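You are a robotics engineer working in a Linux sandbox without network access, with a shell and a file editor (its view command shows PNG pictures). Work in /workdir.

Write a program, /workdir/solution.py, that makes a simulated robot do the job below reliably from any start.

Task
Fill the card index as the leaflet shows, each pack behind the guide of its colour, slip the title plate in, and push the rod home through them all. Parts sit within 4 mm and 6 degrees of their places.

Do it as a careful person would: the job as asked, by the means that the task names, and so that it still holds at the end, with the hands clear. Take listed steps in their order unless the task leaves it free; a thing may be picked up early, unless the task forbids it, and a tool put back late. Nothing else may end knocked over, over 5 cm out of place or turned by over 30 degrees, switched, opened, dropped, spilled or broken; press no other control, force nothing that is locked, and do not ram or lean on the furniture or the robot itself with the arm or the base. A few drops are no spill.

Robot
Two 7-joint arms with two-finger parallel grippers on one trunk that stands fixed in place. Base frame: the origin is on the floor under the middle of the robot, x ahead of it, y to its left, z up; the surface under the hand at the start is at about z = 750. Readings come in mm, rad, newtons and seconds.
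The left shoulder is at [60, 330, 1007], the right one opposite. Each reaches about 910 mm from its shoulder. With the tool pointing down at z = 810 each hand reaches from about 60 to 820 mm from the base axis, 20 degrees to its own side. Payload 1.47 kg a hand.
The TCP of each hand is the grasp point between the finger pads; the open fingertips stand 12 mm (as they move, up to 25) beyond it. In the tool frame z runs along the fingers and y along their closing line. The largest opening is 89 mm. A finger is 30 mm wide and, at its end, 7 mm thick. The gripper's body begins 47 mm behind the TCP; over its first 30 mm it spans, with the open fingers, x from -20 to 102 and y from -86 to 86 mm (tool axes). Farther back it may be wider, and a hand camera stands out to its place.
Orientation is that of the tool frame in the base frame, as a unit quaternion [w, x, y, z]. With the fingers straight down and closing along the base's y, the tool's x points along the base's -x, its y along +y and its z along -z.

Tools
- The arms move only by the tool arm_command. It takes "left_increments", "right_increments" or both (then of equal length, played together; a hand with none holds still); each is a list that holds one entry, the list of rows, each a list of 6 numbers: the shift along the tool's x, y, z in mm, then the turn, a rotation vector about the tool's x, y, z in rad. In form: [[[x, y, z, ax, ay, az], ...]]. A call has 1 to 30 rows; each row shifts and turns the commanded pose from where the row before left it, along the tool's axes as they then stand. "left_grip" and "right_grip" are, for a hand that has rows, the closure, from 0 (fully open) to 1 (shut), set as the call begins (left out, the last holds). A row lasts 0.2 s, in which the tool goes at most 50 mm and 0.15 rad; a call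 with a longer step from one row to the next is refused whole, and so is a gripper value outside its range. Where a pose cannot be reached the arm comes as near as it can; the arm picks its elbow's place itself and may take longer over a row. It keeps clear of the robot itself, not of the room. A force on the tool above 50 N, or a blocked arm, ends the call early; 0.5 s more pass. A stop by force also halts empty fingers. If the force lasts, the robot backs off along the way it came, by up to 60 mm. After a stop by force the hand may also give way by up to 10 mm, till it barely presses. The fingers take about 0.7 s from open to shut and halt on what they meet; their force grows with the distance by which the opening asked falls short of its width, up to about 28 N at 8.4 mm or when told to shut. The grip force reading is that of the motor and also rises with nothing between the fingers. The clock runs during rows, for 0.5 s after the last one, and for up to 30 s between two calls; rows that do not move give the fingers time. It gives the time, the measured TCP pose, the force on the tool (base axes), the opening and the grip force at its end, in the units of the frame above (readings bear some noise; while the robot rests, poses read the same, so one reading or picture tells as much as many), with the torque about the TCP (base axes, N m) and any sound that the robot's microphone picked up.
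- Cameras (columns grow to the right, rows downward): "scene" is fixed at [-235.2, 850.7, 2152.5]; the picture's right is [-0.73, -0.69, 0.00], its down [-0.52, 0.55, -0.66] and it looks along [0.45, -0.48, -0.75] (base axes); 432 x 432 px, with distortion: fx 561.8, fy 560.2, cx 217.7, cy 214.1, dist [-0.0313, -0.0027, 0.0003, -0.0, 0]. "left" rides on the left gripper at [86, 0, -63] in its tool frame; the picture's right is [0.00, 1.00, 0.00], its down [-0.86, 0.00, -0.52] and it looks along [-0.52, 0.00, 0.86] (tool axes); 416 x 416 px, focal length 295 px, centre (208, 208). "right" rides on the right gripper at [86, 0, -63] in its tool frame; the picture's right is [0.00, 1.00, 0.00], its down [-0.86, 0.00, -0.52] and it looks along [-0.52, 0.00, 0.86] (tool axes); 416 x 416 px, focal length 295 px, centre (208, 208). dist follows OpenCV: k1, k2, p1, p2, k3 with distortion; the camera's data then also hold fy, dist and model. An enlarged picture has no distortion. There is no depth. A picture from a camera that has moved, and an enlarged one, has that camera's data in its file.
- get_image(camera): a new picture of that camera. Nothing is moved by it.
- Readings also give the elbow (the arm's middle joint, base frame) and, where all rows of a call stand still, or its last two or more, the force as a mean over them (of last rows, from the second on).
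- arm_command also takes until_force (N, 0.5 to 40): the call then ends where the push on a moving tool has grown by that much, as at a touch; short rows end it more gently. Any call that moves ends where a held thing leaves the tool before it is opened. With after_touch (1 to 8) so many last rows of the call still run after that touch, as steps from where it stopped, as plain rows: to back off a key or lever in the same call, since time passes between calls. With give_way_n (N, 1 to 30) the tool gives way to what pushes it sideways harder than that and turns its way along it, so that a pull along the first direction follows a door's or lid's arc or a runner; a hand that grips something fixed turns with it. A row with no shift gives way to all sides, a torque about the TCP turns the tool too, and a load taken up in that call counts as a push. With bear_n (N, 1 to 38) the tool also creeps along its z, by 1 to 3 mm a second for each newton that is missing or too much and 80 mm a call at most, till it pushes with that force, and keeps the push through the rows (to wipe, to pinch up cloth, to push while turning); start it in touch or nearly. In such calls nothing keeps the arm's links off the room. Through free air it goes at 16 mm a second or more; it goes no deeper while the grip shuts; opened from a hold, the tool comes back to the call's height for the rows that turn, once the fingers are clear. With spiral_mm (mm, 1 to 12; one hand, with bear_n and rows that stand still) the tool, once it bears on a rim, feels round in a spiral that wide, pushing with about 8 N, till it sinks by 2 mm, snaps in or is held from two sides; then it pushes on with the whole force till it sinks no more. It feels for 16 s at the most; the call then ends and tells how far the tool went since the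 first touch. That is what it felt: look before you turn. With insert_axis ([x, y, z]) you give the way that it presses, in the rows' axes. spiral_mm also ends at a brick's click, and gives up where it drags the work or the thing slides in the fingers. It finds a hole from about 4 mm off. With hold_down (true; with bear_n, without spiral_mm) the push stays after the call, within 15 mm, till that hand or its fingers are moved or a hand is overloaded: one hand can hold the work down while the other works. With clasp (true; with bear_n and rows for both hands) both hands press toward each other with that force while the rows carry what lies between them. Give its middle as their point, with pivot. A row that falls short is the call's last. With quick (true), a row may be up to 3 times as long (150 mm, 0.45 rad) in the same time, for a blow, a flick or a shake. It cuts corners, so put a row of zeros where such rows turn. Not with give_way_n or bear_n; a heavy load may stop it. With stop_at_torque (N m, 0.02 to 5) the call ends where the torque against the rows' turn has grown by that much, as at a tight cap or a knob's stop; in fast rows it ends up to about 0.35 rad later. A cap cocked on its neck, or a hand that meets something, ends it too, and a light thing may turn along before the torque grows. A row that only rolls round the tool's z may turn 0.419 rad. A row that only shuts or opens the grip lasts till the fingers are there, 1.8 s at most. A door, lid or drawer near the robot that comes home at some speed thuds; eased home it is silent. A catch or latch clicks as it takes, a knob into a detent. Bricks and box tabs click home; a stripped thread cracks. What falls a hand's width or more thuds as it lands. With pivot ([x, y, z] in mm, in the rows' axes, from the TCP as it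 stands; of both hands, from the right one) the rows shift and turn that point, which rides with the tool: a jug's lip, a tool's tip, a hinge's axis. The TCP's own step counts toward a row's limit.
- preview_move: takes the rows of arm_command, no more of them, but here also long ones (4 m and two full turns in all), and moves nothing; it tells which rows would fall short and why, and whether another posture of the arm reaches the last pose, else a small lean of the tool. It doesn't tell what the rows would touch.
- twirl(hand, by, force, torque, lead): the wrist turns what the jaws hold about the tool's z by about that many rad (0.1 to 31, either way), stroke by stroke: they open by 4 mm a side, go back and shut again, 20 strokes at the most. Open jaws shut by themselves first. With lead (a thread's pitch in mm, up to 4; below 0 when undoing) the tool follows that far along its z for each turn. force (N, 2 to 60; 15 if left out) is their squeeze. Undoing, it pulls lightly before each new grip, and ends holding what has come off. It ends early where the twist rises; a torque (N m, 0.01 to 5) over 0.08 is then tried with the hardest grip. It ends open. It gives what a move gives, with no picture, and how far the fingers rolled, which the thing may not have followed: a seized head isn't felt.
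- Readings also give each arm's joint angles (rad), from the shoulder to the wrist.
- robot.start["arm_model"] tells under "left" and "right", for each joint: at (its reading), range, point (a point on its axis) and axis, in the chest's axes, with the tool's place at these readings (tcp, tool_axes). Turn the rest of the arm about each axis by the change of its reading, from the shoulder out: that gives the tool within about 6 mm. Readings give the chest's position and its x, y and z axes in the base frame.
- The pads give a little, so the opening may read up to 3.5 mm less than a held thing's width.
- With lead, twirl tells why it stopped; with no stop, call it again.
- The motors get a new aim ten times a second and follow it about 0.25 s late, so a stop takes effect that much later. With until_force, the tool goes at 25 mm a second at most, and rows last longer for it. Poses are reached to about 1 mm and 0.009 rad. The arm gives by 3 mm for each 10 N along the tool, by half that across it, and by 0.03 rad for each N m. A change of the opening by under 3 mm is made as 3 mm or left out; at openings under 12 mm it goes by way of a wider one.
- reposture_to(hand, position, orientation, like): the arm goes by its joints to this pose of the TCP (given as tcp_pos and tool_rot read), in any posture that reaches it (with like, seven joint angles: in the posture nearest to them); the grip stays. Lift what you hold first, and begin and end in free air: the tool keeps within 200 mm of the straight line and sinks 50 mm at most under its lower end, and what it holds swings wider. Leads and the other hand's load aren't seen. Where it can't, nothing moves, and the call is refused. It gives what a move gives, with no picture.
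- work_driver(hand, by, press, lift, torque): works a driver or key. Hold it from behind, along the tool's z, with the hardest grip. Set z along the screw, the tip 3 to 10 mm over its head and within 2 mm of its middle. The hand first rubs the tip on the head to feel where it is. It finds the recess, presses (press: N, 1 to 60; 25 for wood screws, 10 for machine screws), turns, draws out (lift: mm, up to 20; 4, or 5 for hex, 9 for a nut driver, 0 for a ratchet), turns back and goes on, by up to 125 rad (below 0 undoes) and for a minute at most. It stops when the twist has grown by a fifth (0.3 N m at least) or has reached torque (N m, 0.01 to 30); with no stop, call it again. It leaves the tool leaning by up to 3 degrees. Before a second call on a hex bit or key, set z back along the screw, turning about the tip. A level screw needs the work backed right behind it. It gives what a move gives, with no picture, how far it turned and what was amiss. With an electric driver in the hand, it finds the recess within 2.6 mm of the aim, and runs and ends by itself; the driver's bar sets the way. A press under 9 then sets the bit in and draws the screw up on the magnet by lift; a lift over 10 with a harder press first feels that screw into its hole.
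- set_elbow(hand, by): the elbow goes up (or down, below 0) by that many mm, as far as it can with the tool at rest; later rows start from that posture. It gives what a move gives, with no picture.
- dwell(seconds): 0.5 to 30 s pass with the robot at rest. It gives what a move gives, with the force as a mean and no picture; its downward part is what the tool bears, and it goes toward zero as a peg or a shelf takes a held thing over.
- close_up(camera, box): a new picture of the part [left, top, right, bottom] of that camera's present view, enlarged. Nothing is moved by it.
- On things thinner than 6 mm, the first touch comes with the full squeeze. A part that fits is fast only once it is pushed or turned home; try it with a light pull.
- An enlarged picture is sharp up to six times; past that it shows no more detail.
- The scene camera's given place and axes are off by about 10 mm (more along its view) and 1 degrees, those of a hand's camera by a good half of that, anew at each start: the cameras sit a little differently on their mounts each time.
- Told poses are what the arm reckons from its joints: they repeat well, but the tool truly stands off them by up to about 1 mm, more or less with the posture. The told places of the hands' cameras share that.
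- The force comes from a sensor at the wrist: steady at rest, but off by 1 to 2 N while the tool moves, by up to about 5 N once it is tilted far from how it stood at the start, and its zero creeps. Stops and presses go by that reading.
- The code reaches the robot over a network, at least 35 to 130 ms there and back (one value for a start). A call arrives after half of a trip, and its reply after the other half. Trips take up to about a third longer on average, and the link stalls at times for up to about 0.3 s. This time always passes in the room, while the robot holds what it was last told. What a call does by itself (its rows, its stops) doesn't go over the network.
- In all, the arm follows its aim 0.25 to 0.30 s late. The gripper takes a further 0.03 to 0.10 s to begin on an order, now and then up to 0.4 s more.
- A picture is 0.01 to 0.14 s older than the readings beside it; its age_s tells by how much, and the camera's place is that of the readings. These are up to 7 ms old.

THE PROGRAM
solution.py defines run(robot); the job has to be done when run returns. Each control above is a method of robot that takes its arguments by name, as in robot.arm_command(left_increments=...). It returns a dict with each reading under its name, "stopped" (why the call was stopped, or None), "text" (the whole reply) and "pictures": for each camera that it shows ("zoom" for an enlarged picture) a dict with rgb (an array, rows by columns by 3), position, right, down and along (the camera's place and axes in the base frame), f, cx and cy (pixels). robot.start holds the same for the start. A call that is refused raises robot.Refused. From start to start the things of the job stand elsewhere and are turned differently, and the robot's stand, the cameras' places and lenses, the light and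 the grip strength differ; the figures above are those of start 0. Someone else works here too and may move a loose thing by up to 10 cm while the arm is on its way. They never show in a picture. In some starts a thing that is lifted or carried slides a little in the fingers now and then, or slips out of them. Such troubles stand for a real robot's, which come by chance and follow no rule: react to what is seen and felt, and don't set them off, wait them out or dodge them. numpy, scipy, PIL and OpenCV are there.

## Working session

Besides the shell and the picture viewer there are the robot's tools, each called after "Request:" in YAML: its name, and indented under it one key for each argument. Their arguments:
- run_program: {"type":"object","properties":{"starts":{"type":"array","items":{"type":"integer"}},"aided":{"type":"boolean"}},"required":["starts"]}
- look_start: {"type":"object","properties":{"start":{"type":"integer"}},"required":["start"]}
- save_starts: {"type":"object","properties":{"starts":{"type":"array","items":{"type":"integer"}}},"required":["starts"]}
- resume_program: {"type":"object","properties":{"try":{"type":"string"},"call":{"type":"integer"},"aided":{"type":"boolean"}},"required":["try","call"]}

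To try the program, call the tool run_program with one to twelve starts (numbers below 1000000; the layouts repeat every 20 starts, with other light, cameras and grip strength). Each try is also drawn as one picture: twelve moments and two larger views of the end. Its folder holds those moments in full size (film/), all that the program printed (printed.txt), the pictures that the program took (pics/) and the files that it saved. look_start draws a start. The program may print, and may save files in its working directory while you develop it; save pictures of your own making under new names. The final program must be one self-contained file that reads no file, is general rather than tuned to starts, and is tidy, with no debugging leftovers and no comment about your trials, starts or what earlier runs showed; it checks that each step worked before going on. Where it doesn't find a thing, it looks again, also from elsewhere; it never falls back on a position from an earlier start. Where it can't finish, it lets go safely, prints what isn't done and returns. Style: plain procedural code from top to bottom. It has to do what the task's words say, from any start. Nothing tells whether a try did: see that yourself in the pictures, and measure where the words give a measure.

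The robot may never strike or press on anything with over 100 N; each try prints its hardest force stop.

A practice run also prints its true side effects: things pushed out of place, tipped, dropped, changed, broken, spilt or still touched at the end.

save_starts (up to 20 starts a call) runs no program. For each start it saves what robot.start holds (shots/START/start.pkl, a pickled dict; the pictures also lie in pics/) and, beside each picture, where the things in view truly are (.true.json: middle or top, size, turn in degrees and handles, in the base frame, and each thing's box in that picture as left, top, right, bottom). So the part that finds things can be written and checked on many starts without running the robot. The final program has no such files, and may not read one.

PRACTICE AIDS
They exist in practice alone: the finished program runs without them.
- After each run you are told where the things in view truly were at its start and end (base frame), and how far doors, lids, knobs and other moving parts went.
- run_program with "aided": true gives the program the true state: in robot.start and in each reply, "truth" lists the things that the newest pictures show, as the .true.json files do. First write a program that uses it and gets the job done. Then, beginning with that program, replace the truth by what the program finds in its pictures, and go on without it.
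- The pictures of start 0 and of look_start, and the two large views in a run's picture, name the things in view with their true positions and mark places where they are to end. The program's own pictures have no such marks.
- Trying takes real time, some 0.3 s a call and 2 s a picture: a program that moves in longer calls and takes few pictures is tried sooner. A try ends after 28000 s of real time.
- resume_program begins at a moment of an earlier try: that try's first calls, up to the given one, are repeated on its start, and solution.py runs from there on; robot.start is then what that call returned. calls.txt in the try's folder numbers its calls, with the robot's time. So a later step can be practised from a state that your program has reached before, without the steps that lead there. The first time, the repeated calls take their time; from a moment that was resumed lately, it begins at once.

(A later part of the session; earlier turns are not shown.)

```bash
cd /workdir && cat src/g_case.py src/h_cards.py src/i_rod.py src/j_run.py
```

```text
# ---------------------------------------------------------------- turning the case to face the robot

CASE_MIDDLE = np.array([0, 104, 0])


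def outline(item):
    """Points along the edge of a thing's footprint."""
    a, b, d, c = corners(item)[::2, :2]
    return np.vstack([np.linspace(p, q, 24) for p, q in ((a, b), (b, c), (c, d), (d, a))])


def clearance(places, points, half_width, y0, y1):
    """For each (x, y, yaw) of the case: the gap between the points and a rectangle in its frame."""
    offsets = (points @ (1, 1j) - (places[:, :2] @ (1, 1j))[:, None]) * np.exp(-1j * np.radians(places[:, 2:]))
    dx, dy = abs(offsets.real) - half_width, abs(offsets.imag - (y0 + y1) / 2) - (y1 - y0) / 2
    return (np.hypot(np.maximum(dx, 0), np.maximum(dy, 0)) + np.minimum(np.maximum(dx, dy), 0)).min(1)


def work_place():
    """A pose for the case between the stands, in reach of both hands, with room in front for the rod."""
    stands = np.vstack([outline(rack), outline(sorter)])
    everything = np.vstack([stands, outline(stop), outline(rod), outline(cradle)])
    wanted = max(table.edge + 90, 380)
    places = np.array(list(product(np.arange(max(table.edge + 10, 380), wanted + 31, 10),
                                   np.arange(-160, 161, 8), np.arange(-110, -69, 5))), float)
    room = np.minimum(clearance(places, everything, 62, -6, 214), clearance(places, stands, 25, -260, 0))
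    merit = np.minimum(room, 45) - abs(places - (wanted, 0, -90)) @ (0.2, 0.05, 0.3)
    for arm, rearmost in ((LEFT, 170j), (RIGHT, 37 + 162j)):
        hand = places[:, :2] @ (1, 1j) + np.exp(1j * np.radians(places[:, 2])) * rearmost
        merit -= 2 * np.maximum(abs(hand - arm.points[0, :2] @ (1, 1j)) - 670, 0)
    if room[merit.argmax()] < 8:
        raise Trouble('there is no room to turn the case')
    x, y, yaw = places[merit.argmax()]
    return pose((x, y, TABLE), turn(Z, yaw))


def case_route(start, goal, pivot, angle, step=30):
    """Poses of the case on the table's level: to the pivot, round its middle there, and on to the goal."""
    a, b = apply(start, CASE_MIDDLE), apply(goal, CASE_MIDDLE)
    turning = [(pivot, part) for part in np.linspace(0, angle, int(abs(angle) / step) + 2)]
    stages = [(a, 0), ((a + pivot) / 2, 0), *turning, ((pivot + b) / 2, angle), (b, angle)]
    return [pose(place, turn(Z, yaw_of(start) + part)) @ pose(-CASE_MIDDLE) for place, part in stages]


def turning_places(start, goal, angle):
    """Where and how high to turn the case: low down where there is most room, or else over the other things."""
    everything = np.vstack([outline(item) for item in (rack, sorter, stop, rod, cradle)])
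    middle, options = apply(goal, CASE_MIDDLE), []
    for x, y in product(range(140, 231, 15), range(-80, 81, 16)):
        pivot = np.array([table.edge + x, middle[1] + y, TABLE])
        places = np.array([(*T[:2, 3], yaw_of(T)) for T in case_route(start, goal, pivot, angle, 10)])
        room = clearance(places, everything, 62, -6, 214).min()
        options.append((min(room, 40) - np.linalg.norm(pivot - middle) / 20, room, pivot))
    _, room, pivot = max(options, key=lambda option: option[0])
    return [(pivot, 35 if room > 20 else CARRY), (middle, CARRY)]


def plan_turn(goal):
    """The arm, its hold on a side wall, the way round, the pivot and the height that turn the case most easily."""
    start, options = upright(case.local), []
    short = wrap(yaw_of(goal) - yaw_of(start))
    for angle in (short, short - 360 * np.sign(short)):
        for (pivot, height), arm, wall, heading, lean in product(turning_places(start, goal, angle), (LEFT, RIGHT),
                                                                 (54.5, -54.5), (90, 270), (0, -15)):
            grip = pose((wall, 103.6, 54), pointing(heading, lean))
            x, y, _ = (start @ grip)[:3, 3]
            room = min(gap(hand_shape(36), T @ grip, scenery(case)) for T in (start, goal))
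            effort = np.hypot(x - 60, y - 330 * arm.side) + x + 2 * abs(angle) + 5 * abs(lean) + 3 * height
            options.append((effort - 20 * min(room, 20), arm, grip, angle, pivot, height))
    for _, arm, grip, angle, pivot, height in sorted(options, key=lambda option: option[0]):
        route = case_route(start, goal, pivot, angle)
        if can_follow(arm, [shifted(T @ grip, height * Z) for T in route] + [goal @ grip]):
            return arm, grip, [shifted(T, height * Z) for T in route[1:]]
    raise Trouble('the case is out of reach')


def turn_case():
    """Sets the empty case down with its front toward the robot."""
    if case.base is not None:
        let_go(case.base)
        locate(case)
    goal = work_place()
    arm, grip, route = plan_turn(goal)
    rest(arm.other)
    swing(arm, shifted(case.local @ grip, 200 * Z))
    set_jaws(arm, 36)
    for height in (130, 55):
        move(arm, shifted(upright(case.local) @ grip, height * Z))
        track(look(arm))
    start = upright(case.local)
    grasp(arm, case, start @ grip, grip, 32, 13.6)
    lifted = shifted(start, (route[0][2, 3] - TABLE) * Z)
    move(arm, *[T @ grip for T in (lifted, *route, shifted(goal, 35 * Z))], pace=20)
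    glide(arm, goal @ grip, pace=4, until_force=9)
    set_jaws(arm, 36)
    put(case, goal)
    rise(arm)
    track(look(arm))
    rest(arm)


# ---------------------------------------------------------------- filing the cards

def watch_pose(arm, part):
    """Where the free hand's camera, between the arms, sees the part face on and leaves the other hand room."""
    target = apply(case.local, (0, 40, 70))
    distance = 345 + max(60 - part.seat[1, 3], 0) + 15 * (part.tries % 3)
    return aimed(arm, target, pointing(np.degrees(np.arctan2(target[1], 280)), 23), distance)


def stand_by(arm):
    goal = pose((case.local[0, 3] - 150, 100 * arm.side, 1080), pointing(10 * arm.side, 15))
    distance, angle = apart(arm.tool, goal)
    if distance > 5:
        (move if distance < 250 and angle < 45 else swing)(arm, goal)
    if arm.opening < 80:
        set_jaws(arm, 89)


def look_again(item):
    """For a thing that is not where it stood: finds its stand anew, and if that has not moved, gives it up as fallen."""
    before = where(item)
    if item.base is not None:
        locate(item.base)
    if apart(before, where(item))[0] < 6:
        lose(item)
    raise Trouble(f'the {item.name} was not where it had been')


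def fetch(part):
    """Takes a standing part by its faces."""
    T, pinch = where(part), apply(part.grips[0], FINGERTIP * Z)
    arm = LEFT if T[1, 3] > case.local[1, 3] else RIGHT
    grip = next((grip for grip in part.grips if in_reach(arm, shifted(T @ grip, (10, 0, 50)))), None)
    if grip is None:
        raise Trouble(f'the {part.name} is out of reach')
    swing(arm, drawn_in(arm, shifted(T @ grip, 140 * Z)))
    stand_by(arm.other)
    set_jaws(arm, part.thickness + 14)
    for height in (80, 24):
        move(arm, drawn_in(arm, shifted(upright(T, pinch) @ grip, height * Z), T[:3, 0]))
        view = look(arm)
        T, share = fit([view], part.shape, T, spread(3.5, 2, 0.5, 0.5, 0.3, 1), scenery(part))
        if share < 0.42 or painted([view], part.shape, T, part.paint, scenery(part)) < 0.05:
            look_again(part)
    grasp(arm, part, upright(T, pinch) @ grip, grip, 14, part.thickness)


def inspect(part, slack):
    """Measures the case and the held part with both cameras."""
    arm = part.base
    own = look(arm)
    track(own)
    other = look_on(arm.other, np.vstack([corners(case), corners(part)]))
    T, share = fit([own, other], part.shape, where(part), slack, scenery(part))
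    if share < 0.42:
        raise Trouble(f'the {part.name} is not seen in the fingers')
    put(part, T, arm)


def over_seat(part, height, x=0.0, y=0.0, roll=0.0):
    """The tool pose that holds the part over its place, with its foot at this height in the case."""
    T = pose((x, part.seat[1, 3] + y, height), turn(Y, roll))
    return upright(case.local) @ T @ inverse(part.local)


def slide_in(part, side, y):
    """Puts one bottom corner between the walls, leans it on its wall and lets the other one follow."""
    arm, rim = part.base, part.rim
    roll = side * np.degrees(3 / bounds(part.shape)[1, 0])
    shy = -2.5 if part is plate or part is stop else 0.0
    high = max(rim + 14, 94 if part is plate else 0)
    if glide(arm, over_seat(part, high, -side, shy, roll), pace=5, until_force=5):
        return False
    inspect(part, spread(1.5, 0.7, 1.5, 0.3, 1, 0.3))
    settle(arm, over_seat(part, high - 3, -1.3 * side, y + shy, roll), part.local[:3, 3])
    release = release_height(part, inverse(part.local))
    path = [over_seat(part, rim + 5, -1.3 * side, y + shy, roll), over_seat(part, rim - 0.5, -1.3 * side, y, roll),
            over_seat(part, rim - 0.5, side, y, roll), over_seat(part, rim - 6, side, y, roll / 2),
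            over_seat(part, max(rim - 14, release))]
    return not (glide(arm, *path, pace=2, until_force=5) or glide(arm, over_seat(part, release), pace=4, until_force=7))


def insert(part):
    """Carries the held part to its slot, lowers it in as far as the fingers can go and lets it settle."""
    arm = part.base
    for side, y in ((1, 0), (-1, 0), (1, 0.9), (-1, -0.9)):
        stand_by(arm.other)
        move(arm, shifted(arm.aim, 25 * Z), pace=8)
        lifted = shifted(arm.aim, max(TABLE + CARRY - corners(part)[:, 2].min(), 0) * Z)
        move(arm, drawn_in(arm, lifted, where(part)[:3, 0]), over_seat(part, CARRY), pace=28)
        move(arm.other, watch_pose(arm.other, part))
        inspect(part, spread(4, 1, 4, 0.5, 3, 0.5) * (1 + part.fallen))
        move(arm, over_seat(part, 108), pace=10)
        if slide_in(part, side, y + 0.7 * (part is plate)):
            set_jaws(arm, part.thickness + 9)
            part.base, part.local = case, part.seat
            return
        if arm.opening < 1:
            raise Trouble(f'the {part.name} slipped from the fingers')
    raise Trouble(f'the {part.name} does not go into its slot')


def standing_proud(part, watcher):
    """How far the part stands above its seat."""
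    view = look_on(watcher, np.vstack([corners(case), corners(part)]))
    T, share = fit([view], part.shape, case.local @ part.seat, spread(1, 0.3, 7, 0.3, 2, 0.2), scenery(part))
    if share < 0.4:
        lose(part)
        raise Trouble(f'the {part.name} is not seen in its slot')
    return apply(inverse(case.local @ part.seat) @ T, bounds(part.shape) * (1, 0, 0))[:, 2].max()


def press_down(arm, part):
    top = upright(case.local) @ part.seat @ pose((0, -3 if part is plate else 0, 11)) @ part.grips[0]
    set_jaws(arm, 0)
    move(arm, shifted(top, 50 * Z))
    glide(arm, top, pace=4, until_force=8)


def regain(part):
    """Takes up a fallen part and passes it on till it is held fit for filing."""
    if not in_hand(part):
        pick_up(part)
    for _ in range(3):
        if fileable(part, inverse(part.local), part.base):
            return carry(part.base, aloft(part.base, over_seat(part, CARRY)))
        hand_over(part)
    raise Trouble(f'no good grip is found on the {part.name}')


def seated(part):
    offsets = apply(inverse(case.local @ part.seat) @ where(part), bounds(part.shape)) - bounds(part.shape)
    return (abs(offsets) < (3, 3.5, 3)).all()


def file_card(part):
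    """Brings one part from wherever it is to its seat in the case."""
    if in_hand(part) and part.base.opening < 1:
        lose(part)
    if where(part) is None:
        seek(part)
        if seated(part):
            part.base, part.local = case, part.seat
            return
    if part.base is not case:
        if part.fallen:
            regain(part)
        elif not in_hand(part):
            fetch(part)
        insert(part)
    arm = part.arm
    for _ in range(3):
        move(arm, shifted(arm.aim, 30 * Z), pace=15)
        rise(arm)
        if standing_proud(part, arm.other) < 3:
            stand_by(arm.other)
            move(arm, pose((450, 280 * arm.side, 1100), arm.aim[:3, :3]))
            return
        press_down(arm, part)
    lose(part)
    raise Trouble(f'the {part.name} does not sink to its seat')


# ---------------------------------------------------------------- the rod

HOLE = 20.0
ROD_TIP = 117.5
ROD_HOME = 212.5
ROD_GRIP = pose((0, -44, 0))


def rod_at(depth, height=0.0):
    """The rod's pose in line with the holes, its tip this far into the case."""
    return upright(case.local) @ pose((0, depth - ROD_TIP, HOLE + height))


def fetch_rod(arm):
    T = where(rod)
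    for tilt in (0, 10, 20, 30):
        grip = ROD_GRIP @ pose(axes=turn(Y, -tilt) @ pointing(90)) @ pose((7 - FINGERTIP) * Z)
        if in_reach(arm, shifted(T @ grip, 25 * X)):
            break
    rest(arm.other)
    swing(arm, shifted(T @ grip, 190 * Z))
    set_jaws(arm, 17)
    for height in (170, 55):
        move(arm, shifted(upright(T) @ grip, height * Z))
        T, share = fit([look(arm)], ROD, T, spread(3, 3, 0.5, 0.2, 0.01, 1))
        if share < 0.42:
            look_again(rod)
    grasp(arm, rod, upright(T) @ grip, grip, 18, 4.9)


def side_view(arm, lean):
    target = apply(case.local, (0, -15, HOLE))
    glide(arm, aimed(arm, target, pointing(yaw_of(case.local), lean), 340))
    return look_on(arm, apply(case.local, [(0, -200, HOLE), (60, 130, 0), (-60, 130, 90)]))


def bring_rod(arm):
    """Turns the held rod, knob toward the robot, and brings its tip before the front hole."""
    down = rod.local[2, :3]
    rod.local = rod.local @ pose(axes=turn(Y, np.degrees(np.arctan2(-down[0], -down[2]))))
    move(arm, shifted(arm.aim, 20 * Z), pace=8)
    move(arm, shifted(arm.aim, max(TABLE + CARRY + 15 - corners(rod)[:, 2].min() - 6, 0) * Z), pace=25)
    first = yaw_of(where(rod))
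    short = wrap(yaw_of(case.local) - first)
    for angle in (short, short - 360 * np.sign(short)):
        turning = [pose((440, -230, TABLE + CARRY + 15), turn(Z, first + part)) @ inverse(ROD_GRIP)
                   for part in np.linspace(0, angle, 6) if abs(angle) > 45]
        route = [T @ inverse(rod.local) for T in (*turning, rod_at(-25, 115), rod_at(-25, 40))]
        if can_follow(arm, [drawn_in(arm, arm.aim), *route]):
            break
    else:
        carry(arm, aloft(arm, route[-1]))
        route = route[-2:]
    move(arm, *route, pace=28)
    if glide(arm, rod_at(-16) @ inverse(rod.local), pace=5, until_force=5):
        raise Trouble('the rod met something before the case')


def enter_rod(arm):
    """Lines the rod up by views from the side and from above, and feeds it in as far as the fingers can go."""
    away = pose((450, case.local[1, 3] + 300, 1080), pointing(-90))
    swing(arm.other, away)
    for attempt in range(5):
        views = [side_view(arm.other, lean) for lean in (-10, 24)]
        move(arm.other, away)
        T, share = fit(views, ROD, where(rod), spread(1.5, 3, 3, 2, 0.01, 0.5), scenery(rod))
        if share < 0.45:
            raise Trouble('the rod is not seen in the fingers')
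        put(rod, T, arm)
        move(arm, rod_at(-14) @ inverse(rod.local), rod_at(-8) @ inverse(rod.local), pace=5)
        if attempt > 0:
            if not glide(arm, rod_at(128) @ inverse(rod.local), pace=3, until_force=3):
                break
            move(arm, rod_at(-12) @ inverse(rod.local), pace=4)
    else:
        raise Trouble('the rod does not go through the holes')
    set_jaws(arm, 20)
    put(rod, rod_at(128), case)
    move(arm, shifted(arm.aim, 40 * Z), pace=20)


def pusher(depth, height=0.0):
    """The tool pose whose shut fingers touch the knob of a rod that is in by this depth."""
    return rod_at(depth, height) @ pose((0, -ROD_TIP - 15, FINGERTIP - 11), pointing(90))


def push_rod(arm):
    """Pushes on the knob till the collar is seen to bear on the case."""
    set_jaws(arm, 0)
    for beyond in (1.5, 2.5, 4):
        behind = rod.local[1, 3] + ROD_TIP - 12
        move(arm, pusher(behind, 40))
        if glide(arm, pusher(behind), pace=5, until_force=5):
            raise Trouble('the fingers met something behind the rod')
        glide(arm, pusher(ROD_HOME + beyond), pace=3, until_force=1 + beyond)
        reached = apply(inverse(case.local) @ arm.tool, -15 * X)[1] + 2 * ROD_TIP
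        move(arm, pusher(reached - 15), pusher(reached - 90, 40), pace=20)
        put(rod, rod_at(min(reached, ROD_HOME)), case)
        away = arm.other.aim
        view = side_view(arm.other, 30)
        move(arm.other, away)
        T, share = fit([view], ROD, where(rod), spread(1, 3, 1, 0.2, 0.01, 0.2), scenery(rod))
        if share > 0.45:
            put(rod, T, case)
            if rod.local[1, 3] + ROD_TIP > ROD_HOME - 1.2:
                return
    raise Trouble('the rod does not go home')


def thread_rod(rod):
    arm = RIGHT
    if in_hand(rod) and arm.opening < 1:
        lose(rod)
    if where(rod) is None:
        seek(rod)
    if rod.base is not case:
        if not in_hand(rod):
            pick_up(rod) if rod.fallen else fetch_rod(arm)
        bring_rod(arm)
        enter_rod(arm)
    push_rod(arm)


# ---------------------------------------------------------------- the job

def persist(robot, step, *parts):
    """Does a step, and begins it again after trouble; tells whether it was done."""
    for tries in range(8):
        for part in parts:
            part.tries = tries
        try:
            step(*parts)
            return True
        except (Trouble, robot.Refused) as trouble:
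            print(f'Trouble: {trouble}')
    return False


def clear_away():
    for arm in (RIGHT, LEFT):
        let_go(arm)
    for arm in (LEFT, RIGHT):
        rest(arm)


def run(robot):
    connect(robot)
    steps = [('finding the parts', survey), ('turning the case', turn_case),
             *[(part.name, file_card, part) for part in CARDS], ('rod', thread_rod, rod)]
    while steps and persist(robot, *steps[0][1:]):
        steps.pop(0)
    persist(robot, clear_away)
    print('Not done: ' + ', '.join(step[0] for step in steps) if steps else 'The card index is filled.')
```

```bash
cd /workdir && for f in dev/mk.sh dev/trace.py dev/proto.py dev/drop.py dev/rec.py dev/drop2.py dev/rsum.sh dev/sum.sh dev/rs.sh dev/ed.py dev/lib.py; do echo "=== $f"; cat $f; done; ls; ls tries 2>/dev/null | tail -20
```

```text
=== dev/mk.sh
#!/bin/bash
cd /workdir
if [ -z "$1" ]; then cat src/*.py > solution.py; else cat src/*.py dev/hooks.py dev/draw.py "$@" > solution.py; fi
python3 -m py_compile solution.py && wc -l solution.py
=== dev/trace.py
import glob
_fit=fit; COUNT=[0]; DRAW=True
def name_of(shape):
    n=[t.name for t in THINGS if t.shape is shape]
    return (n[0] if len(n)==1 else 'pack') if n else 'group'
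_bm=best_match
def best_match(item,views,slack):
    r=_bm(item,views,slack); log('  match',item.name,round(r[1],2),pv(r[0])); return r
def fit(views,shape,guess,slack,others=()):
    T,q=_fit(views,shape,guess,slack,others)
    if name_of(shape)=='group': return T,q
    COUNT[0]+=1
    log(f'  fit {COUNT[0]:03d} {name_of(shape)}',''.join(v.arm.name[0] for v in views),round(q,2),'d',dv(guess,T),'at',pv(T))
    if DRAW and len(views)<3 and name_of(shape)!='group': Image.fromarray(np.hstack([draw(v,[(shape,T)],others,text=f'{COUNT[0]} {q:.2f}') for v in views])).save(f'f{COUNT[0]:03d}.jpg',quality=88)
    return T,q
ELB={'left':400,'right':400}
_read=read; LAST=[None]
def read(reply):
    s=_read(reply); LAST[0]=reply
    if s: log('  STOP',reply['time_s'],s[:150])
    for h in ('left','right'):
        e=reply.get(h+'_elbow')
        if e is not None and abs(e[1])>ELB[h]+5 and reply['time_s']>12: ELB[h]=abs(e[1]); log('  ELBOW',h,e,reply['time_s'])
    if 'sound' in reply and reply['sound']: log('  SOUND',reply['time_s'],reply['sound'])
    return s
_glide=glide
def glide(arm,*goals,**o):
    s=_glide(arm,*goals,**o)
    if 'until_force' in o or s: log('  glide',LAST[0]['time_s'],arm.name,o,'miss',dv(goals[-1],arm.tool),'F',arm.force,'w',arm.opening,bool(s))
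    if s=='out of reach': log('  SHORT',arm.name,pv(arm.tool),'goal',pv(goals[-1]),'other',pv(arm.other.tool),[l for l in LAST[0]['text'].split('\n') if not l.startswith(('left_','right_','chest','time'))][:3],'J',LEFT.joints,RIGHT.joints)
    return s
_jaws=set_jaws
def set_jaws(arm,opening):
    _jaws(arm,opening); log('  jaws',LAST[0]['time_s'],arm.name,opening,arm.opening,LAST[0][arm.name+'_gripper_force'],'F',arm.force)
_settle=settle
def settle(arm,goal,tip=(0,0,0)):
    t=LAST[0]['time_s']; _settle(arm,goal,tip); log('  settle',arm.name,round(LAST[0]['time_s']-t,1),(apply(arm.tool,tip)-apply(goal,tip)).round(2),round(apart(arm.tool,goal)[1],2),'F',arm.force,'w',arm.opening,'j3',arm.joints[2])
_painted=painted
def painted(views,shape,T,paint,others=()):
    r=_painted(views,shape,T,paint,others)
    if len(views)==1: log('  paint',paint,round(r,2))
    return r
_look=look; VIEWS=open('views.pks','wb')
def look(arm,at=None):
    v=_look(arm,at); pickle.dump(slim(v),VIEWS); VIEWS.flush(); return v
def slim(v): return dict(rgb=v.rgb.astype('u1'),f=v.f,cx=v.centre[0]+.5,cy=v.centre[1]+.5,eye=v.eye,tool=v.tool,hand=v.arm.name,hands=[(s.blocks,T) for s,T in v.hands])
class Counted:
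    def __init__(s,r,start=None,n=0): s.r=r; s.start=start or r.start; s.n=n; s.Refused=r.Refused
    def __getattr__(s,k):
        def call(**a):
            s.n+=1; return getattr(s.r,k)(**a)
        return call
def _named(): return {t.name:t for t in THINGS+[LEFT,RIGHT]}
class _P(pickle.Pickler):
    def persistent_id(s,o): return o.name if any(o is t for t in _named().values()) else ('MOUNT' if o is MOUNT else None)
class _U(pickle.Unpickler):
    def persistent_load(s,k): return MOUNT if k=='MOUNT' else _named()[k]
def checkpoint(tag):
    R=LEFT.robot
    if R.n<45 or not glob.glob('start.pkl'): pickle.dump(R.start,open('start.pkl','wb'))
    keep=lambda t:{k:v for k,v in vars(t).items() if k not in ('shape','robot','grips','seat','lowest','paint')}
    _P(open(f'cp{R.n}.pkl','wb')).dump(dict(n=R.n,table=vars(table),all={k:keep(t) for k,t in _named().items()}))
    log('==',tag,'call',R.n,'t',LAST[0]['time_s'])
def restore(robot,path):
    d=_U(open(path,'rb')).load(); connect(Counted(robot,pickle.load(open(path.rsplit('/',1)[0]+'/start.pkl','rb')),d['n']))
    vars(table).update(d['table'])
    for k,v in d['all'].items(): vars(_named()[k]).update(v)
=== dev/proto.py
_persist=persist; _run=run
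def persist(robot,step,*parts):
    if LAST[0]['time_s']>0: checkpoint(parts[0].name if parts else step.__name__)
    def logged(*p):
        try: step(*p)
        except Exception as e: log('TROUBLE',LAST[0]['time_s'],'call',LEFT.robot.n,e); raise
    return _persist(robot,logged,*parts)
def run(robot):
    _run(Counted(robot))
    import resource; log('MEM',resource.getrusage(0).ru_maxrss//1024)

RESUME=None
def resume(robot,path,steps):
    restore(robot,path); read(robot.start)
    for s in steps:
        if not persist(LEFT.robot,*s): break
=== dev/drop.py

# ---- injected drops
_play=play; DROPS={}
def play(arm,rows,**o):
    held=[t for t in riders(arm) if DROPS.get(t.name) is not None]
    if held and arm.opening>1 and not any(k.endswith('_grip') for k in o):
        n=DROPS[held[0].name]; moving=sum(any(r) for r in rows)
        if n<moving:
            DROPS[held[0].name]=None
            if n and _play(arm,rows[:n],**o): return 'blocked'
            log('DROP',held[0].name,'at',pv(where(held[0])),'in case',pv(inverse(case.local)@where(held[0])) if held[0] is not case else '')
            _play(arm,(rows[n:n+2]+[STILL]*2)[:2],**{arm.name+'_grip':1-(arm.opening+8)/90})
            _play(arm,[STILL],**{arm.name+'_grip':1.0})
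            return 'the held thing left the tool'
        DROPS[held[0].name]-=moving
    return _play(arm,rows,**o)
def start_seed(robot): return int(robot.start['pictures']['left']['rgb'].sum())%100000
=== dev/rec.py

# ---- recovery logging
SN=[0]
def snap(tag):
    SN[0]+=1; p=LEFT.robot.close_up(camera='scene',box=[120,130,330,340])['pictures']['zoom']['rgb']; Image.fromarray(p).save(f's{SN[0]:02d}_{tag}.jpg')
def _tell(grip,width): return f"w{width} at {apply(grip,fingertip(width)*Z).round()} dir {grip[:3,2].round(1)} cam {grip[:3,0].round(1)}"
_seek=seek
def seek(item):
    global DRAW
    DRAW=False; t=time.process_time()
    try: _seek(item)
    finally: DRAW=True
    log('REC seek',item.name,pv(where(item)),'in case',pv(inverse(case.local)@where(item)),f'cpu {time.process_time()-t:.0f}')
_spot=spot
def spot(views,item,near,guesses):
    T=_spot(views,item,near,guesses); SN[0]+=1
    Image.fromarray(np.hstack([draw(v,[(item.shape,T)] if T is not None else [],scenery(item),s=1) for v in views])).save(f's{SN[0]:02d}_spot.jpg'); return T
_pp=plan_pick
def plan_pick(item):
    r=_pp(item); log('REC plan',r and (r[0].name,_tell(r[1],r[2]),r[3])); return r
_ph=plan_handover
def plan_handover(part):
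    r=_ph(part); log('REC hand',_tell(r[0],part.thickness),pv(r[1])); return r
=== dev/drop2.py
_run2=run
def run(robot):
    rnd=np.random.default_rng(start_seed(robot))
    for k in rnd.choice(range(2,13,2),2,replace=False): DROPS[CARDS[k].name]=rnd.integers(11,19)
    DROPS['title plate']=rnd.integers(10,24); DROPS['rod']=rnd.integers(5,50); DROPS['case']=rnd.integers(5,25)
    log('DROPS',DROPS); _run2(robot)
=== dev/rsum.sh
#!/bin/bash
for r in /workdir/runs/$1_*; do echo "## $(basename $r): $(tail -1 $r/printed.txt | cut -c1-80)"; grep -E '^(DROP |REC|TROUBLE)|SHORT|STOP' $r/log.txt | grep -v 'changed by as much' | grep -v 'TROUBLE.*held thing left' | sed 's/  */ /g; s/\(\.[0-9]\)[0-9]/\1/g' | cut -c1-${2:-150}; done
=== dev/sum.sh
#!/bin/bash
for r in /workdir/runs/$1_*; do echo "## $(basename $r) $(grep MEM $r/log.txt)"; awk '/^==/{s=$0} /STOP|SHORT|ELBOW|TROUBLE/{ if ($0 !~ /changed by as much/ || s !~ /thread_rod|turn_case/) print substr(s,4,12) ": " substr($0,1,'${2:-110}')}' $r/log.txt | grep -v 'TROUBLE.*did not get there (stopped'; done
=== dev/rs.sh
#!/bin/bash
# rs.sh RUN CALL 'steps'
cd /workdir; echo "def run(robot): resume(robot,'/workdir/runs/$1/cp$2.pkl',$3)" > /tmp/rs.py; dev/mk.sh dev/trace.py dev/proto.py /tmp/rs.py
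=== dev/ed.py
import re
def sub(f,a,b,n=1):
    p='/workdir/'+f; s=open(p).read(); assert s.count(a)>=1,(f,a); assert n!=1 or s.count(a)==1,('multi',f,a); open(p,'w').write(s.replace(a,b))
def redef(f,name,new):
    """replace the top-level def `name` by new text"""
    p='/workdir/'+f; s=open(p).read()
    m=re.search(r'^def '+name+r'\(.*?(?=^\S|\Z)',s,re.S|re.M); assert m,(f,name)
    m=re.search(r'^def '+name+r'\([^\n]*\n(?:(?:[ \t]+[^\n]*)?\n)*',s,re.M)
    old=m.group(0); tail=old[len(old.rstrip('\n')):]
    open(p,'w').write(s[:m.start()]+(new.strip('\n')+tail if new.strip() else '')+s[m.end():])
=== dev/lib.py
import glob, pickle, json, time, sys
from PIL import Image
for _f in sorted(glob.glob('/workdir/src/*.py')):
    exec(compile(open(_f).read(),_f,'exec'))
exec(open('/workdir/dev/draw.py').read())
def told_eye(p):
    return pose(p['position'],Rotation.from_matrix(np.column_stack([p['right'],p['down'],p['along']])).as_matrix())
def truth_pose(t):
    T=pose([*t['centre'][:2],t['foot_top_z'][0]],turn(Z,t['yaw']))
    if t['name']=='index case': T=T@pose([0,-104,0])
    if t['name']=='brass rod': T[2,3]=t['centre'][2]
    return T
def sheet(ims,cols,out='/workdir/v/a.png'):
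    ims=list(ims)
    while len(ims)%cols: ims.append(ims[0]*0)
    Image.fromarray(np.vstack([np.hstack(ims[i:i+cols]) for i in range(0,len(ims),cols)])).save(out)
np.set_printoptions(precision=2,suppress=True,linewidth=170)
def fat(d):
    v=view_of(d,d['eye']); v.tool=d['tool']; v.arm={'left':LEFT,'right':RIGHT}[d['hand']]
    v.hands=[(SimpleNamespace(blocks=b),T) for b,T in d['hands']]; return v
def refine(shape,samples,minw=15,prior=3.0,mirror=True):
    """samples: (views, T, others, slack). Offsets of each model line, with all poses free."""
    E=shape.edges; ax=abs(E[:,3:6]).argmax(1); P=E[:,:3].copy(); sg=np.ones((len(E),3))
    if mirror: sg[:,0]=np.where(P[:,0]<0,-1,1); sg[ax==0,0]=0; P[:,0]=abs(P[:,0])
    P[np.arange(len(E)),ax]=0
    keys,gid=np.unique(np.c_[ax,P.round(1)],axis=0,return_inverse=True); G=len(keys)
    rows=[]
    for views,T,others,slack in samples:
        T,q=fit(views,shape,T,slack,others)
        if q<0.45: continue
        A=[]
        for v in views:
            rays=E[:,:3]-apply(inverse(T),v.eye[:3,3]); sl=np.linalg.norm(np.cross(E[:,3:6],rays/np.linalg.norm(rays,axis=1,keepdims=True)),axis=1)
            keep=unhidden(v,apply(T,E[:,:3]),[(shape,T),*others])&(sl>0.2)
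            px,n,g=trace(v,shape,T,others)
            if len(px)!=keep.sum() or not len(px): continue
            pk,off=edge_peaks(v,px,n,np.arange(-5,5.1,.5)); A.append((g,pk,off,gid[keep],sg[keep]))
        if A: rows.append(([np.concatenate(c) for c in zip(*A)],slack))
    D=np.zeros((G,3)); steps=np.zeros((len(rows),6))
    for width in (2,1.5,1.2,1,.8,.7,.7):
        N=6*len(rows); H=np.zeros((3*G+N,)*2); b=np.zeros(3*G+N); W=np.zeros(G); C=np.zeros(G)
        for k,((g,pk,off,id_,s),slack) in enumerate(rows):
            pred=g@steps[k]+(g[:,:3]*s*D[id_]).sum(1)
            m=pk*np.exp(-.5*((off-pred[:,None])/width)**2); j=np.arange(len(g)),m.argmax(1); w=m[j]
            J=np.zeros((len(g),3*G+6)); 
            for c in range(3): J[np.arange(len(g)),3*id_+c]=g[:,c]*s[:,c]
            J[:,3*G:]=g; idx=np.r_[np.arange(3*G),3*G+6*k+np.arange(6)]
            H[np.ix_(idx,idx)]+=(J.T*w)@J; b[idx]+=(J.T*w)@off[j]; np.add.at(W,id_,w); np.add.at(C,id_,1)
            H[idx[-6:],idx[-6:]]+=1/slack**2
        H[np.arange(3*G),np.arange(3*G)]+=prior
        x=np.linalg.solve(H,b); D=x[:3*G].reshape(G,3); steps=x[3*G:].reshape(-1,6)
    print(len(rows),'fits')
    for k,d,w,c in zip(keys,D,W,C):
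        if c>minw: print('xyz'[int(k[0])],k[1:],'->',(k[1:]+d).round(2),'seen',round(w/c,2),int(c))
def load_overview(r,calibrated=True):
    D=pickle.load(open(r+'/overview.pkl','rb')); V=[fat(d) for d in D['views']]
    for v in V: v.eye=v.tool@(D['mounts'][v.arm.name] if calibrated else MOUNT)
    TR=D['truth']
    def named(n):
        out=[]
        for T in sorted([truth_pose(t) for t in TR if t['name']==n],key=lambda T:T[1,3]):
            if not out or apart(out[-1],T)[0]>3: out.append(T)
        return out
    P=named('index pack'); G=named('tab guide'); t={}
    t['case']=named('index case')[0]; t['back stop']=named('back stop')[0]; t['rod']=named('brass rod')[0]
    t['rack']=P[0]@pose((0,90,-8)); t['sorter']=named('title plate')[0]@pose((0,-96,-8))
    for c,y in zip('yellow pink orange grey green blue'.split(),RACK_SLOTS): t[c+' pack']=t['rack']@y
    for c,y in zip('blue grey green orange yellow pink'.split(),SORTER_SLOTS): t[c+' guide']=t['sorter']@y; t['cradle']=t['rod']@pose((0,7,-20))
    t['title plate']=t['sorter']@pose((0,96,8))
    return V,t,D
GOOD=[r for r in sorted(glob.glob('/workdir/runs/01[7-9]_*')) if r[-2:] not in('47','49') and glob.glob(r+'/overview.pkl')]
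def load_views(run):
    f=open(f'/workdir/runs/{run}/views.pks','rb'); out=[]
    while True:
        try: out.append(pickle.load(f))
        except EOFError: return out
__pycache__
dev
pics
runs
shots
solution.py
src
start0
v
```

```bash
cd /workdir && cat dev/t17.py dev/t20.py dev/draw.py dev/hooks.py; ls runs | tail -12; for r in 031_start213 031_start214; do echo "## $r"; grep -n -E '^(DROP|REC|TROUBLE|==)|jaws.* 0 ' runs/$r/log.txt | sed 's/  */ /g' | cut -c1-170 | awk '/guide/{p=1} p' | grep -B1 -A0 -E 'missed|REC plan|left the tool|slipped' | head -40; done
```

```text
exec(open('/workdir/dev/lib.py').read())
sys.path.insert(0,'/workdir/dev'); from dist import truths
EDGE=dict(zip(range(20),[380,380,330,280,280,280,230,380,230,230,380,380,430,430,330,330,330,430,330,330]))
def load_layout(n):
    R=SimpleNamespace(start=pickle.load(open(f'/workdir/shots/{n}/start.pkl','rb'))); connect(R)
    TR=[t for k in (n,n+1000,n+1020) for t in truths(k)]
    named=lambda s:sorted([truth_pose(t) for t in TR if t['name']==s],key=lambda T:T[1,3])
    case.local=named('index case')[0]; stop.local=named('back stop')[0]; cradle.local=named('brass rod')[0]@pose((0,7,-20))
    rack.local=named('index pack')[0]@pose((0,90,-8)); sorter.local=named('title plate')[0]@pose((0,-96,-8)); table.edge=EDGE[n]
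if __name__=='__main__':
  for n in range(20):
    load_layout(n); s=f'{n:2d} cal '
    target=(case.local@pose((0,107,40)))[:3,3]
    for arm in (RIGHT,LEFT):
        for heading in 180-30*arm.side+np.array([-105,-35,35,105]):
            s+=str(next((k for k,t in enumerate((20,32,44)) if in_reach(arm,aimed(arm,target,turn(Y,-t)@pointing(heading),310))),'-'))
        s+=' '
    try:
        goal=work_place(); s+=' goal %.0f %4.0f %4.0f'%(goal[0,3]-table.edge,goal[1,3],yaw_of(goal))
        arm,grip,angle=case_grip(goal); s+=f' {arm.name[0]} {angle:4.0f} swing {in_reach(arm,shifted(case.local@grip,200*Z))*1}'
    except Trouble as e: s+=str(e)
    case.local=goal
    T=where(stop); k=next((k for k,g in enumerate(stop.grips) if in_reach(LEFT,shifted(T@g,(10,0,50)))),None); s+=f' stop {k}'
    bad=[]
    for part in CARDS:
        arm=LEFT if where(part)[1,3]>case.local[1,3] else RIGHT
        g=part.grips[k or 0] if part is stop else part.grips[0]; part.tries=0
        if not in_reach(arm,shifted(where(part)@g,(10,0,50)),drawn_in(arm,shifted(where(part)@g,(0,0,140)))): bad.append(part.name+' fetch')
        if not in_reach(arm,case.local@part.seat@g,shifted(case.local@part.seat@g,120*Z)): bad.append(part.name+' seat')
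        if not in_reach(arm.other,watch_pose(arm.other,part)): bad.append(part.name[:8]+' watch')
    T=where(rod); t=next((t for t in (0,10,20,30) if in_reach(RIGHT,shifted(T@ROD_GRIP@pose(axes=turn(Y,-t)@pointing(90))@pose((7-FINGERTIP)*Z),25*X))),None)
    g=ROD_GRIP@pose(axes=turn(Y,-t)@pointing(90))@pose((7-FINGERTIP)*Z)
    s+=f' rod {t} {in_reach(RIGHT,shifted(T@g,190*Z))*1}{in_reach(RIGHT,rod_at(-25)@g,rod_at(128)@g)*1}'
    print(s,bad)
exec(open('/workdir/dev/t18.py').read().split("if __name__")[0])
P=pickle.load(open('/workdir/dev/falls.pkl','rb'))
def setup(k):
    f=FALLS[k]; run=f.rsplit('/',1)[0]
    connect(SimpleNamespace(start=pickle.load(open(run+'/start.pkl','rb'))))
    part,last,V=load_fall(f); table.edge=case.local[0,3]-90; put(part,P[k]); return part
def tell(part,grip,width): 
    return f"{'face' if width==part.thickness else 'EDGE'} at {apply(grip,fingertip(width)*Z).round()} dir {grip[:3,2].round(1)}"
def chain(part):
    t=time.time(); plan=plan_pick(part); t1=time.time()-t
    if plan is None: return f'NONE {t1:.1f}s'
    arm,grip,width,op=plan; s=f'{t1:.1f}s {arm.name[0]} +{op-width:.0f} {tell(part,grip,width)} tilt {np.degrees(np.arccos(-(where(part)@grip)[2,2])):.0f}'
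    part.base,part.local=arm,inverse(grip); arm.opening=width
    for _ in range(3):
        if fileable(part,inverse(part.local),part.base): return s
        t=time.time()
        try: g,T=plan_handover(part)
        except Trouble as e: return s+' HANDOVER FAILS'
        room=gap(hand_shape(part.thickness+14),g,[(hand_shape(part.base.opening+14),inverse(part.local))])
        part.base,part.local=part.base.other,inverse(g); part.base.opening=part.thickness
        s+=f' -> {time.time()-t:.1f}s {tell(part,g,part.thickness)} room {room:.0f}'
    return s+' LOOP'
if __name__=='__main__':
    for k in range(len(FALLS)):
        part=setup(k); print(k,part.name,chain(part),flush=True)
def draw(view,items,others=(),s=1.5,text=''):
    im=view.rgb/max(np.percentile(view.rgb,98),1); im=(255*np.clip(im,0,1)**0.8).astype('u1')
    im=cv2.resize(im,None,fx=s,fy=s,interpolation=cv2.INTER_CUBIC)
    for k,(shape,T) in enumerate(items):
        px,n,_=trace(view,shape,T,[o for o in list(others)+list(items) if o[1] is not T])
        for p in (px+0.5)*s-0.5:
            cv2.circle(im,(int(p[0]*16),int(p[1]*16)),8,[(0,255,255),(255,0,255),(0,255,0),(255,255,0)][k%4],-1,cv2.LINE_AA,4)
    cv2.putText(im,text,(4,16),0,0.5,(255,255,0),1)
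    return im
def pv(T): return np.r_[T[:3,3],Rotation.from_matrix(T[:3,:3]).as_euler('xyz',degrees=True)].round(2)
def dv(A,B):
    d=between(A,B); d[3:]=np.degrees(d[3:]); return d.round(2)


# ---- dev hooks
import pickle, time
from PIL import Image
np.set_printoptions(precision=2,suppress=True,linewidth=200)
def truth_pose(t):
    T=pose([*t['centre'][:2],t['foot_top_z'][0]],turn(Z,t['yaw']))
    if t['name']=='index case': T=T@pose([0,-104,0])
    if t['name']=='brass rod': T[2,3]=t['centre'][2]
    return T
LOG=open('log.txt','w')
def log(*a): print(*a,file=LOG,flush=True)
028_start207
028_start208
029_start201
030_start209
030_start210
030_start211
030_start212
031_start213
031_start214
031_start215
031_start216
031_start217
## 031_start213
23:DROP case at [483.12 23.17 785.22 0.11 -0.34 -89.89] in case 
25:TROUBLE 124.5 call 62 the left hand did not get there (the held thing left the tool)
--
229:DROP blue guide at [ 606.76 -155.15 869.84 -0.14 -0.29 -36.98] in case [177.96 125.3 119. -0.2 -0.2 52.99]
231:TROUBLE 652.4 call 415 the right hand did not get there (the held thing left the tool)
250:REC seek blue guide [ 609. -133.94 751.45 -90.06 -0.07 -5.09] in case [157.79 127.56 1.2 -90. -0.1 84.89] cpu 6
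251:REC plan None
--
274:REC seek blue guide [ 665.56 -133.78 750.34 -89.1 0.16 -4.91] in case [157.56 184.53 0.17 -89.09 0.2 85.23] cpu 6
275:REC plan ('right', 'w77.5 at [38. 2. 39.] dir [-0. 1. -0.] cam [ 1. 0. -0.]', 89)
280: jaws 782.3 right 0 0.0 21.9 F [ 0.4 -5.7 14.6]
282:TROUBLE 785.7 call 500 the fingers missed the blue guide
303:REC seek blue guide [ 668.91 -134.44 750.19 -89.41 0.05 -3.6 ] in case [170.27 180.03 0.14 -89.42 0.1 83.29] cpu 6
304:REC plan ('right', 'w77.5 at [38. 2. 39.] dir [ 0. 1. -0.] cam [-1. 0. -0.]', 89)
309: jaws 850.7 right 0 0.0 22.0 F [-0.2 -4.9 13.4]
311:TROUBLE 853.9 call 546 the fingers missed the blue guide
332:REC seek blue guide [ 672.98 -125.65 751.18 -90.32 0.02 -2.54] in case [172.24 176.93 0.91 -90.27 0.08 81.38] cpu 6
333:REC plan ('right', 'w77.5 at [38. 2. 39.] dir [-0. 1. -0.] cam [ 1. 0. -0.]', 89)
--
364:REC seek blue guide [ 673.62 -127.69 750.85 -89.81 0.18 -3.85] in case [174.36 177.12 1.16 -89.81 0.2 79.98] cpu 5
365:REC plan ('right', 'w77.5 at [38. 2. 39.] dir [-0. 1. -0.] cam [ 1. 0. -0.]', np.float64(84.5))
370: jaws 987.9 right 0 0.0 21.7 F [-1.4 -2.5 13. ]
372:TROUBLE 991.3 call 639 the fingers missed the blue guide
393:REC seek blue guide [ 676.37 -121.02 750.74 -89.4 0.19 -4.62] in case [168.26 180.46 0.78 -89.44 0.24 79.16] cpu 6
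394:REC plan ('right', 'w77.5 at [38. 2. 39.] dir [ 0. 1. -0.] cam [-1. 0. -0.]', 89)
399: jaws 1060.4 right 0 0.0 4.9 F [ 0.1 -2. 12.5]
401:TROUBLE 1063.7 call 685 the fingers missed the blue guide
422:REC seek blue guide [ 677.84 -119.63 750.71 -89.97 0.13 -4.71] in case [166.93 182.2 0.86 -90. 0.15 79.1 ] cpu 6
423:REC plan ('right', 'w77.5 at [38. 2. 39.] dir [ 0. 1. -0.] cam [-1. 0. -0.]', np.float64(84.5))
428: jaws 1137.8 right 0 0.0 22.0 F [-0.2 -2.2 12.4]
430:TROUBLE 1141.0 call 734 the fingers missed the blue guide
## 031_start214
23:DROP case at [ 456.53 72.05 785.05 0.32 0.13 -133.69] in case 
25:TROUBLE 123.9 call 62 the left hand did not get there (the held thing left the tool)
--
160: jaws 469.9 left 0 11.8 27.6 F [-0.5 0.5 -0.3]
163:TROUBLE 472.6 call 300 the left hand did not get there (stopped in row 4 (left hand): the held thing left the tool; the commanded pose is now the measured one)
182:REC seek pink pack [440.49 265.83 758.08 0.16 -0.04 -26.42] in case [-266.49 19.32 8.3 0.24 -0.04 63.51] cpu 6
183:REC plan ('left', 'w12.0 at [-12. 0. 62.] dir [-0. 0. -1.] cam [ 1. -0. -0.]', np.float64(19.0))
--
304:DROP yellow guide at [ 488.64 -181.26 869.66 -0.07 -0.14 -36.83] in case [181.12 67.35 119.5 -0.11 -0.09 53.16]
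306:TROUBLE 820.3 call 537 the right hand did not get there (the held thing left the tool)
325:REC seek yellow guide [ 493.21 -172.05 750.36 -89.35 0.22 -17.28] in case [172.21 71.02 -0.1 -89.3 0.16 72.44] cpu 6
326:REC plan None
--
349:REC seek yellow guide [ 553.15 -172.03 750.25 -89.51 0.19 -17.37] in case [172.06 131.37 -0.37 -89.43 0.19 72.52] cpu 6
350:REC plan None
--
373:REC seek yellow guide [ 616.96 -172.08 750.14 -89.41 0.2 -16.85] in case [172.67 195.22 0.18 -89.34 0.11 73.04] cpu 5
374:REC plan ('right', 'w77.5 at [38. 2. 39.] dir [-0. 1. -0.] cam [ 1. 0. -0.]', 89)
379: jaws 1013.5 right 0 0.0 22.1 F [-0.2 -3.5 14. ]
381:TROUBLE 1016.7 call 662 the fingers missed the yellow guide
400:REC seek yellow guide [ 623.49 -163.02 750.12 -89.44 0.32 -17.19] in case [174.05 193.65 0.01 -89.34 0.31 69.91] cpu 6
401:REC plan ('right', 'w77.5 at [38. 2. 39.] dir [-0. 1. -0.] cam [ 1. 0. -0.]', 89)
406: jaws 1078.5 right 0 0.0 22.3 F [ 0.7 -4.1 14.2]
408:TROUBLE 1082.3 call 707 the fingers missed the yellow guide
427:REC seek yellow guide [ 635.72 -141.95 750.43 -89.57 0.23 -13.97] in case [165.74 198.62 1.08 -89.52 0.16 69.97] cpu 6
428:REC plan ('right', 'w77.5 at [38. 2. 39.] dir [-0. 1. -0.] cam [ 1. 0. -0.]', 89)
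433: jaws 1144.6 right 0 0.0 22.0 F [-0.3 -3.8 15.5]
435:TROUBLE 1148.2 call 752 the fingers missed the yellow guide
454:REC seek yellow guide [ 642.47 -136.56 749.88 -89.49 0.34 -12.43] in case [172.35 197.48 0.25 -89.48 0.33 68.49] cpu 5
455:REC plan ('right', 'w77.5 at [38. 2. 39.] dir [-0. 1. -0.] cam [ 1. 0. -0.]', 89)
--
484:REC seek yellow guide [ 652.74 -117.18 751.01 -90.26 0.21 -9.19] in case [168.32 200.6 1.21 -90.22 0.24 68.21] cpu 6
485:REC plan ('right', 'w77.5 at [19. 2. 39.] dir [-0. 1. -0.] cam [ 1. 0. -0.]', 89)
```

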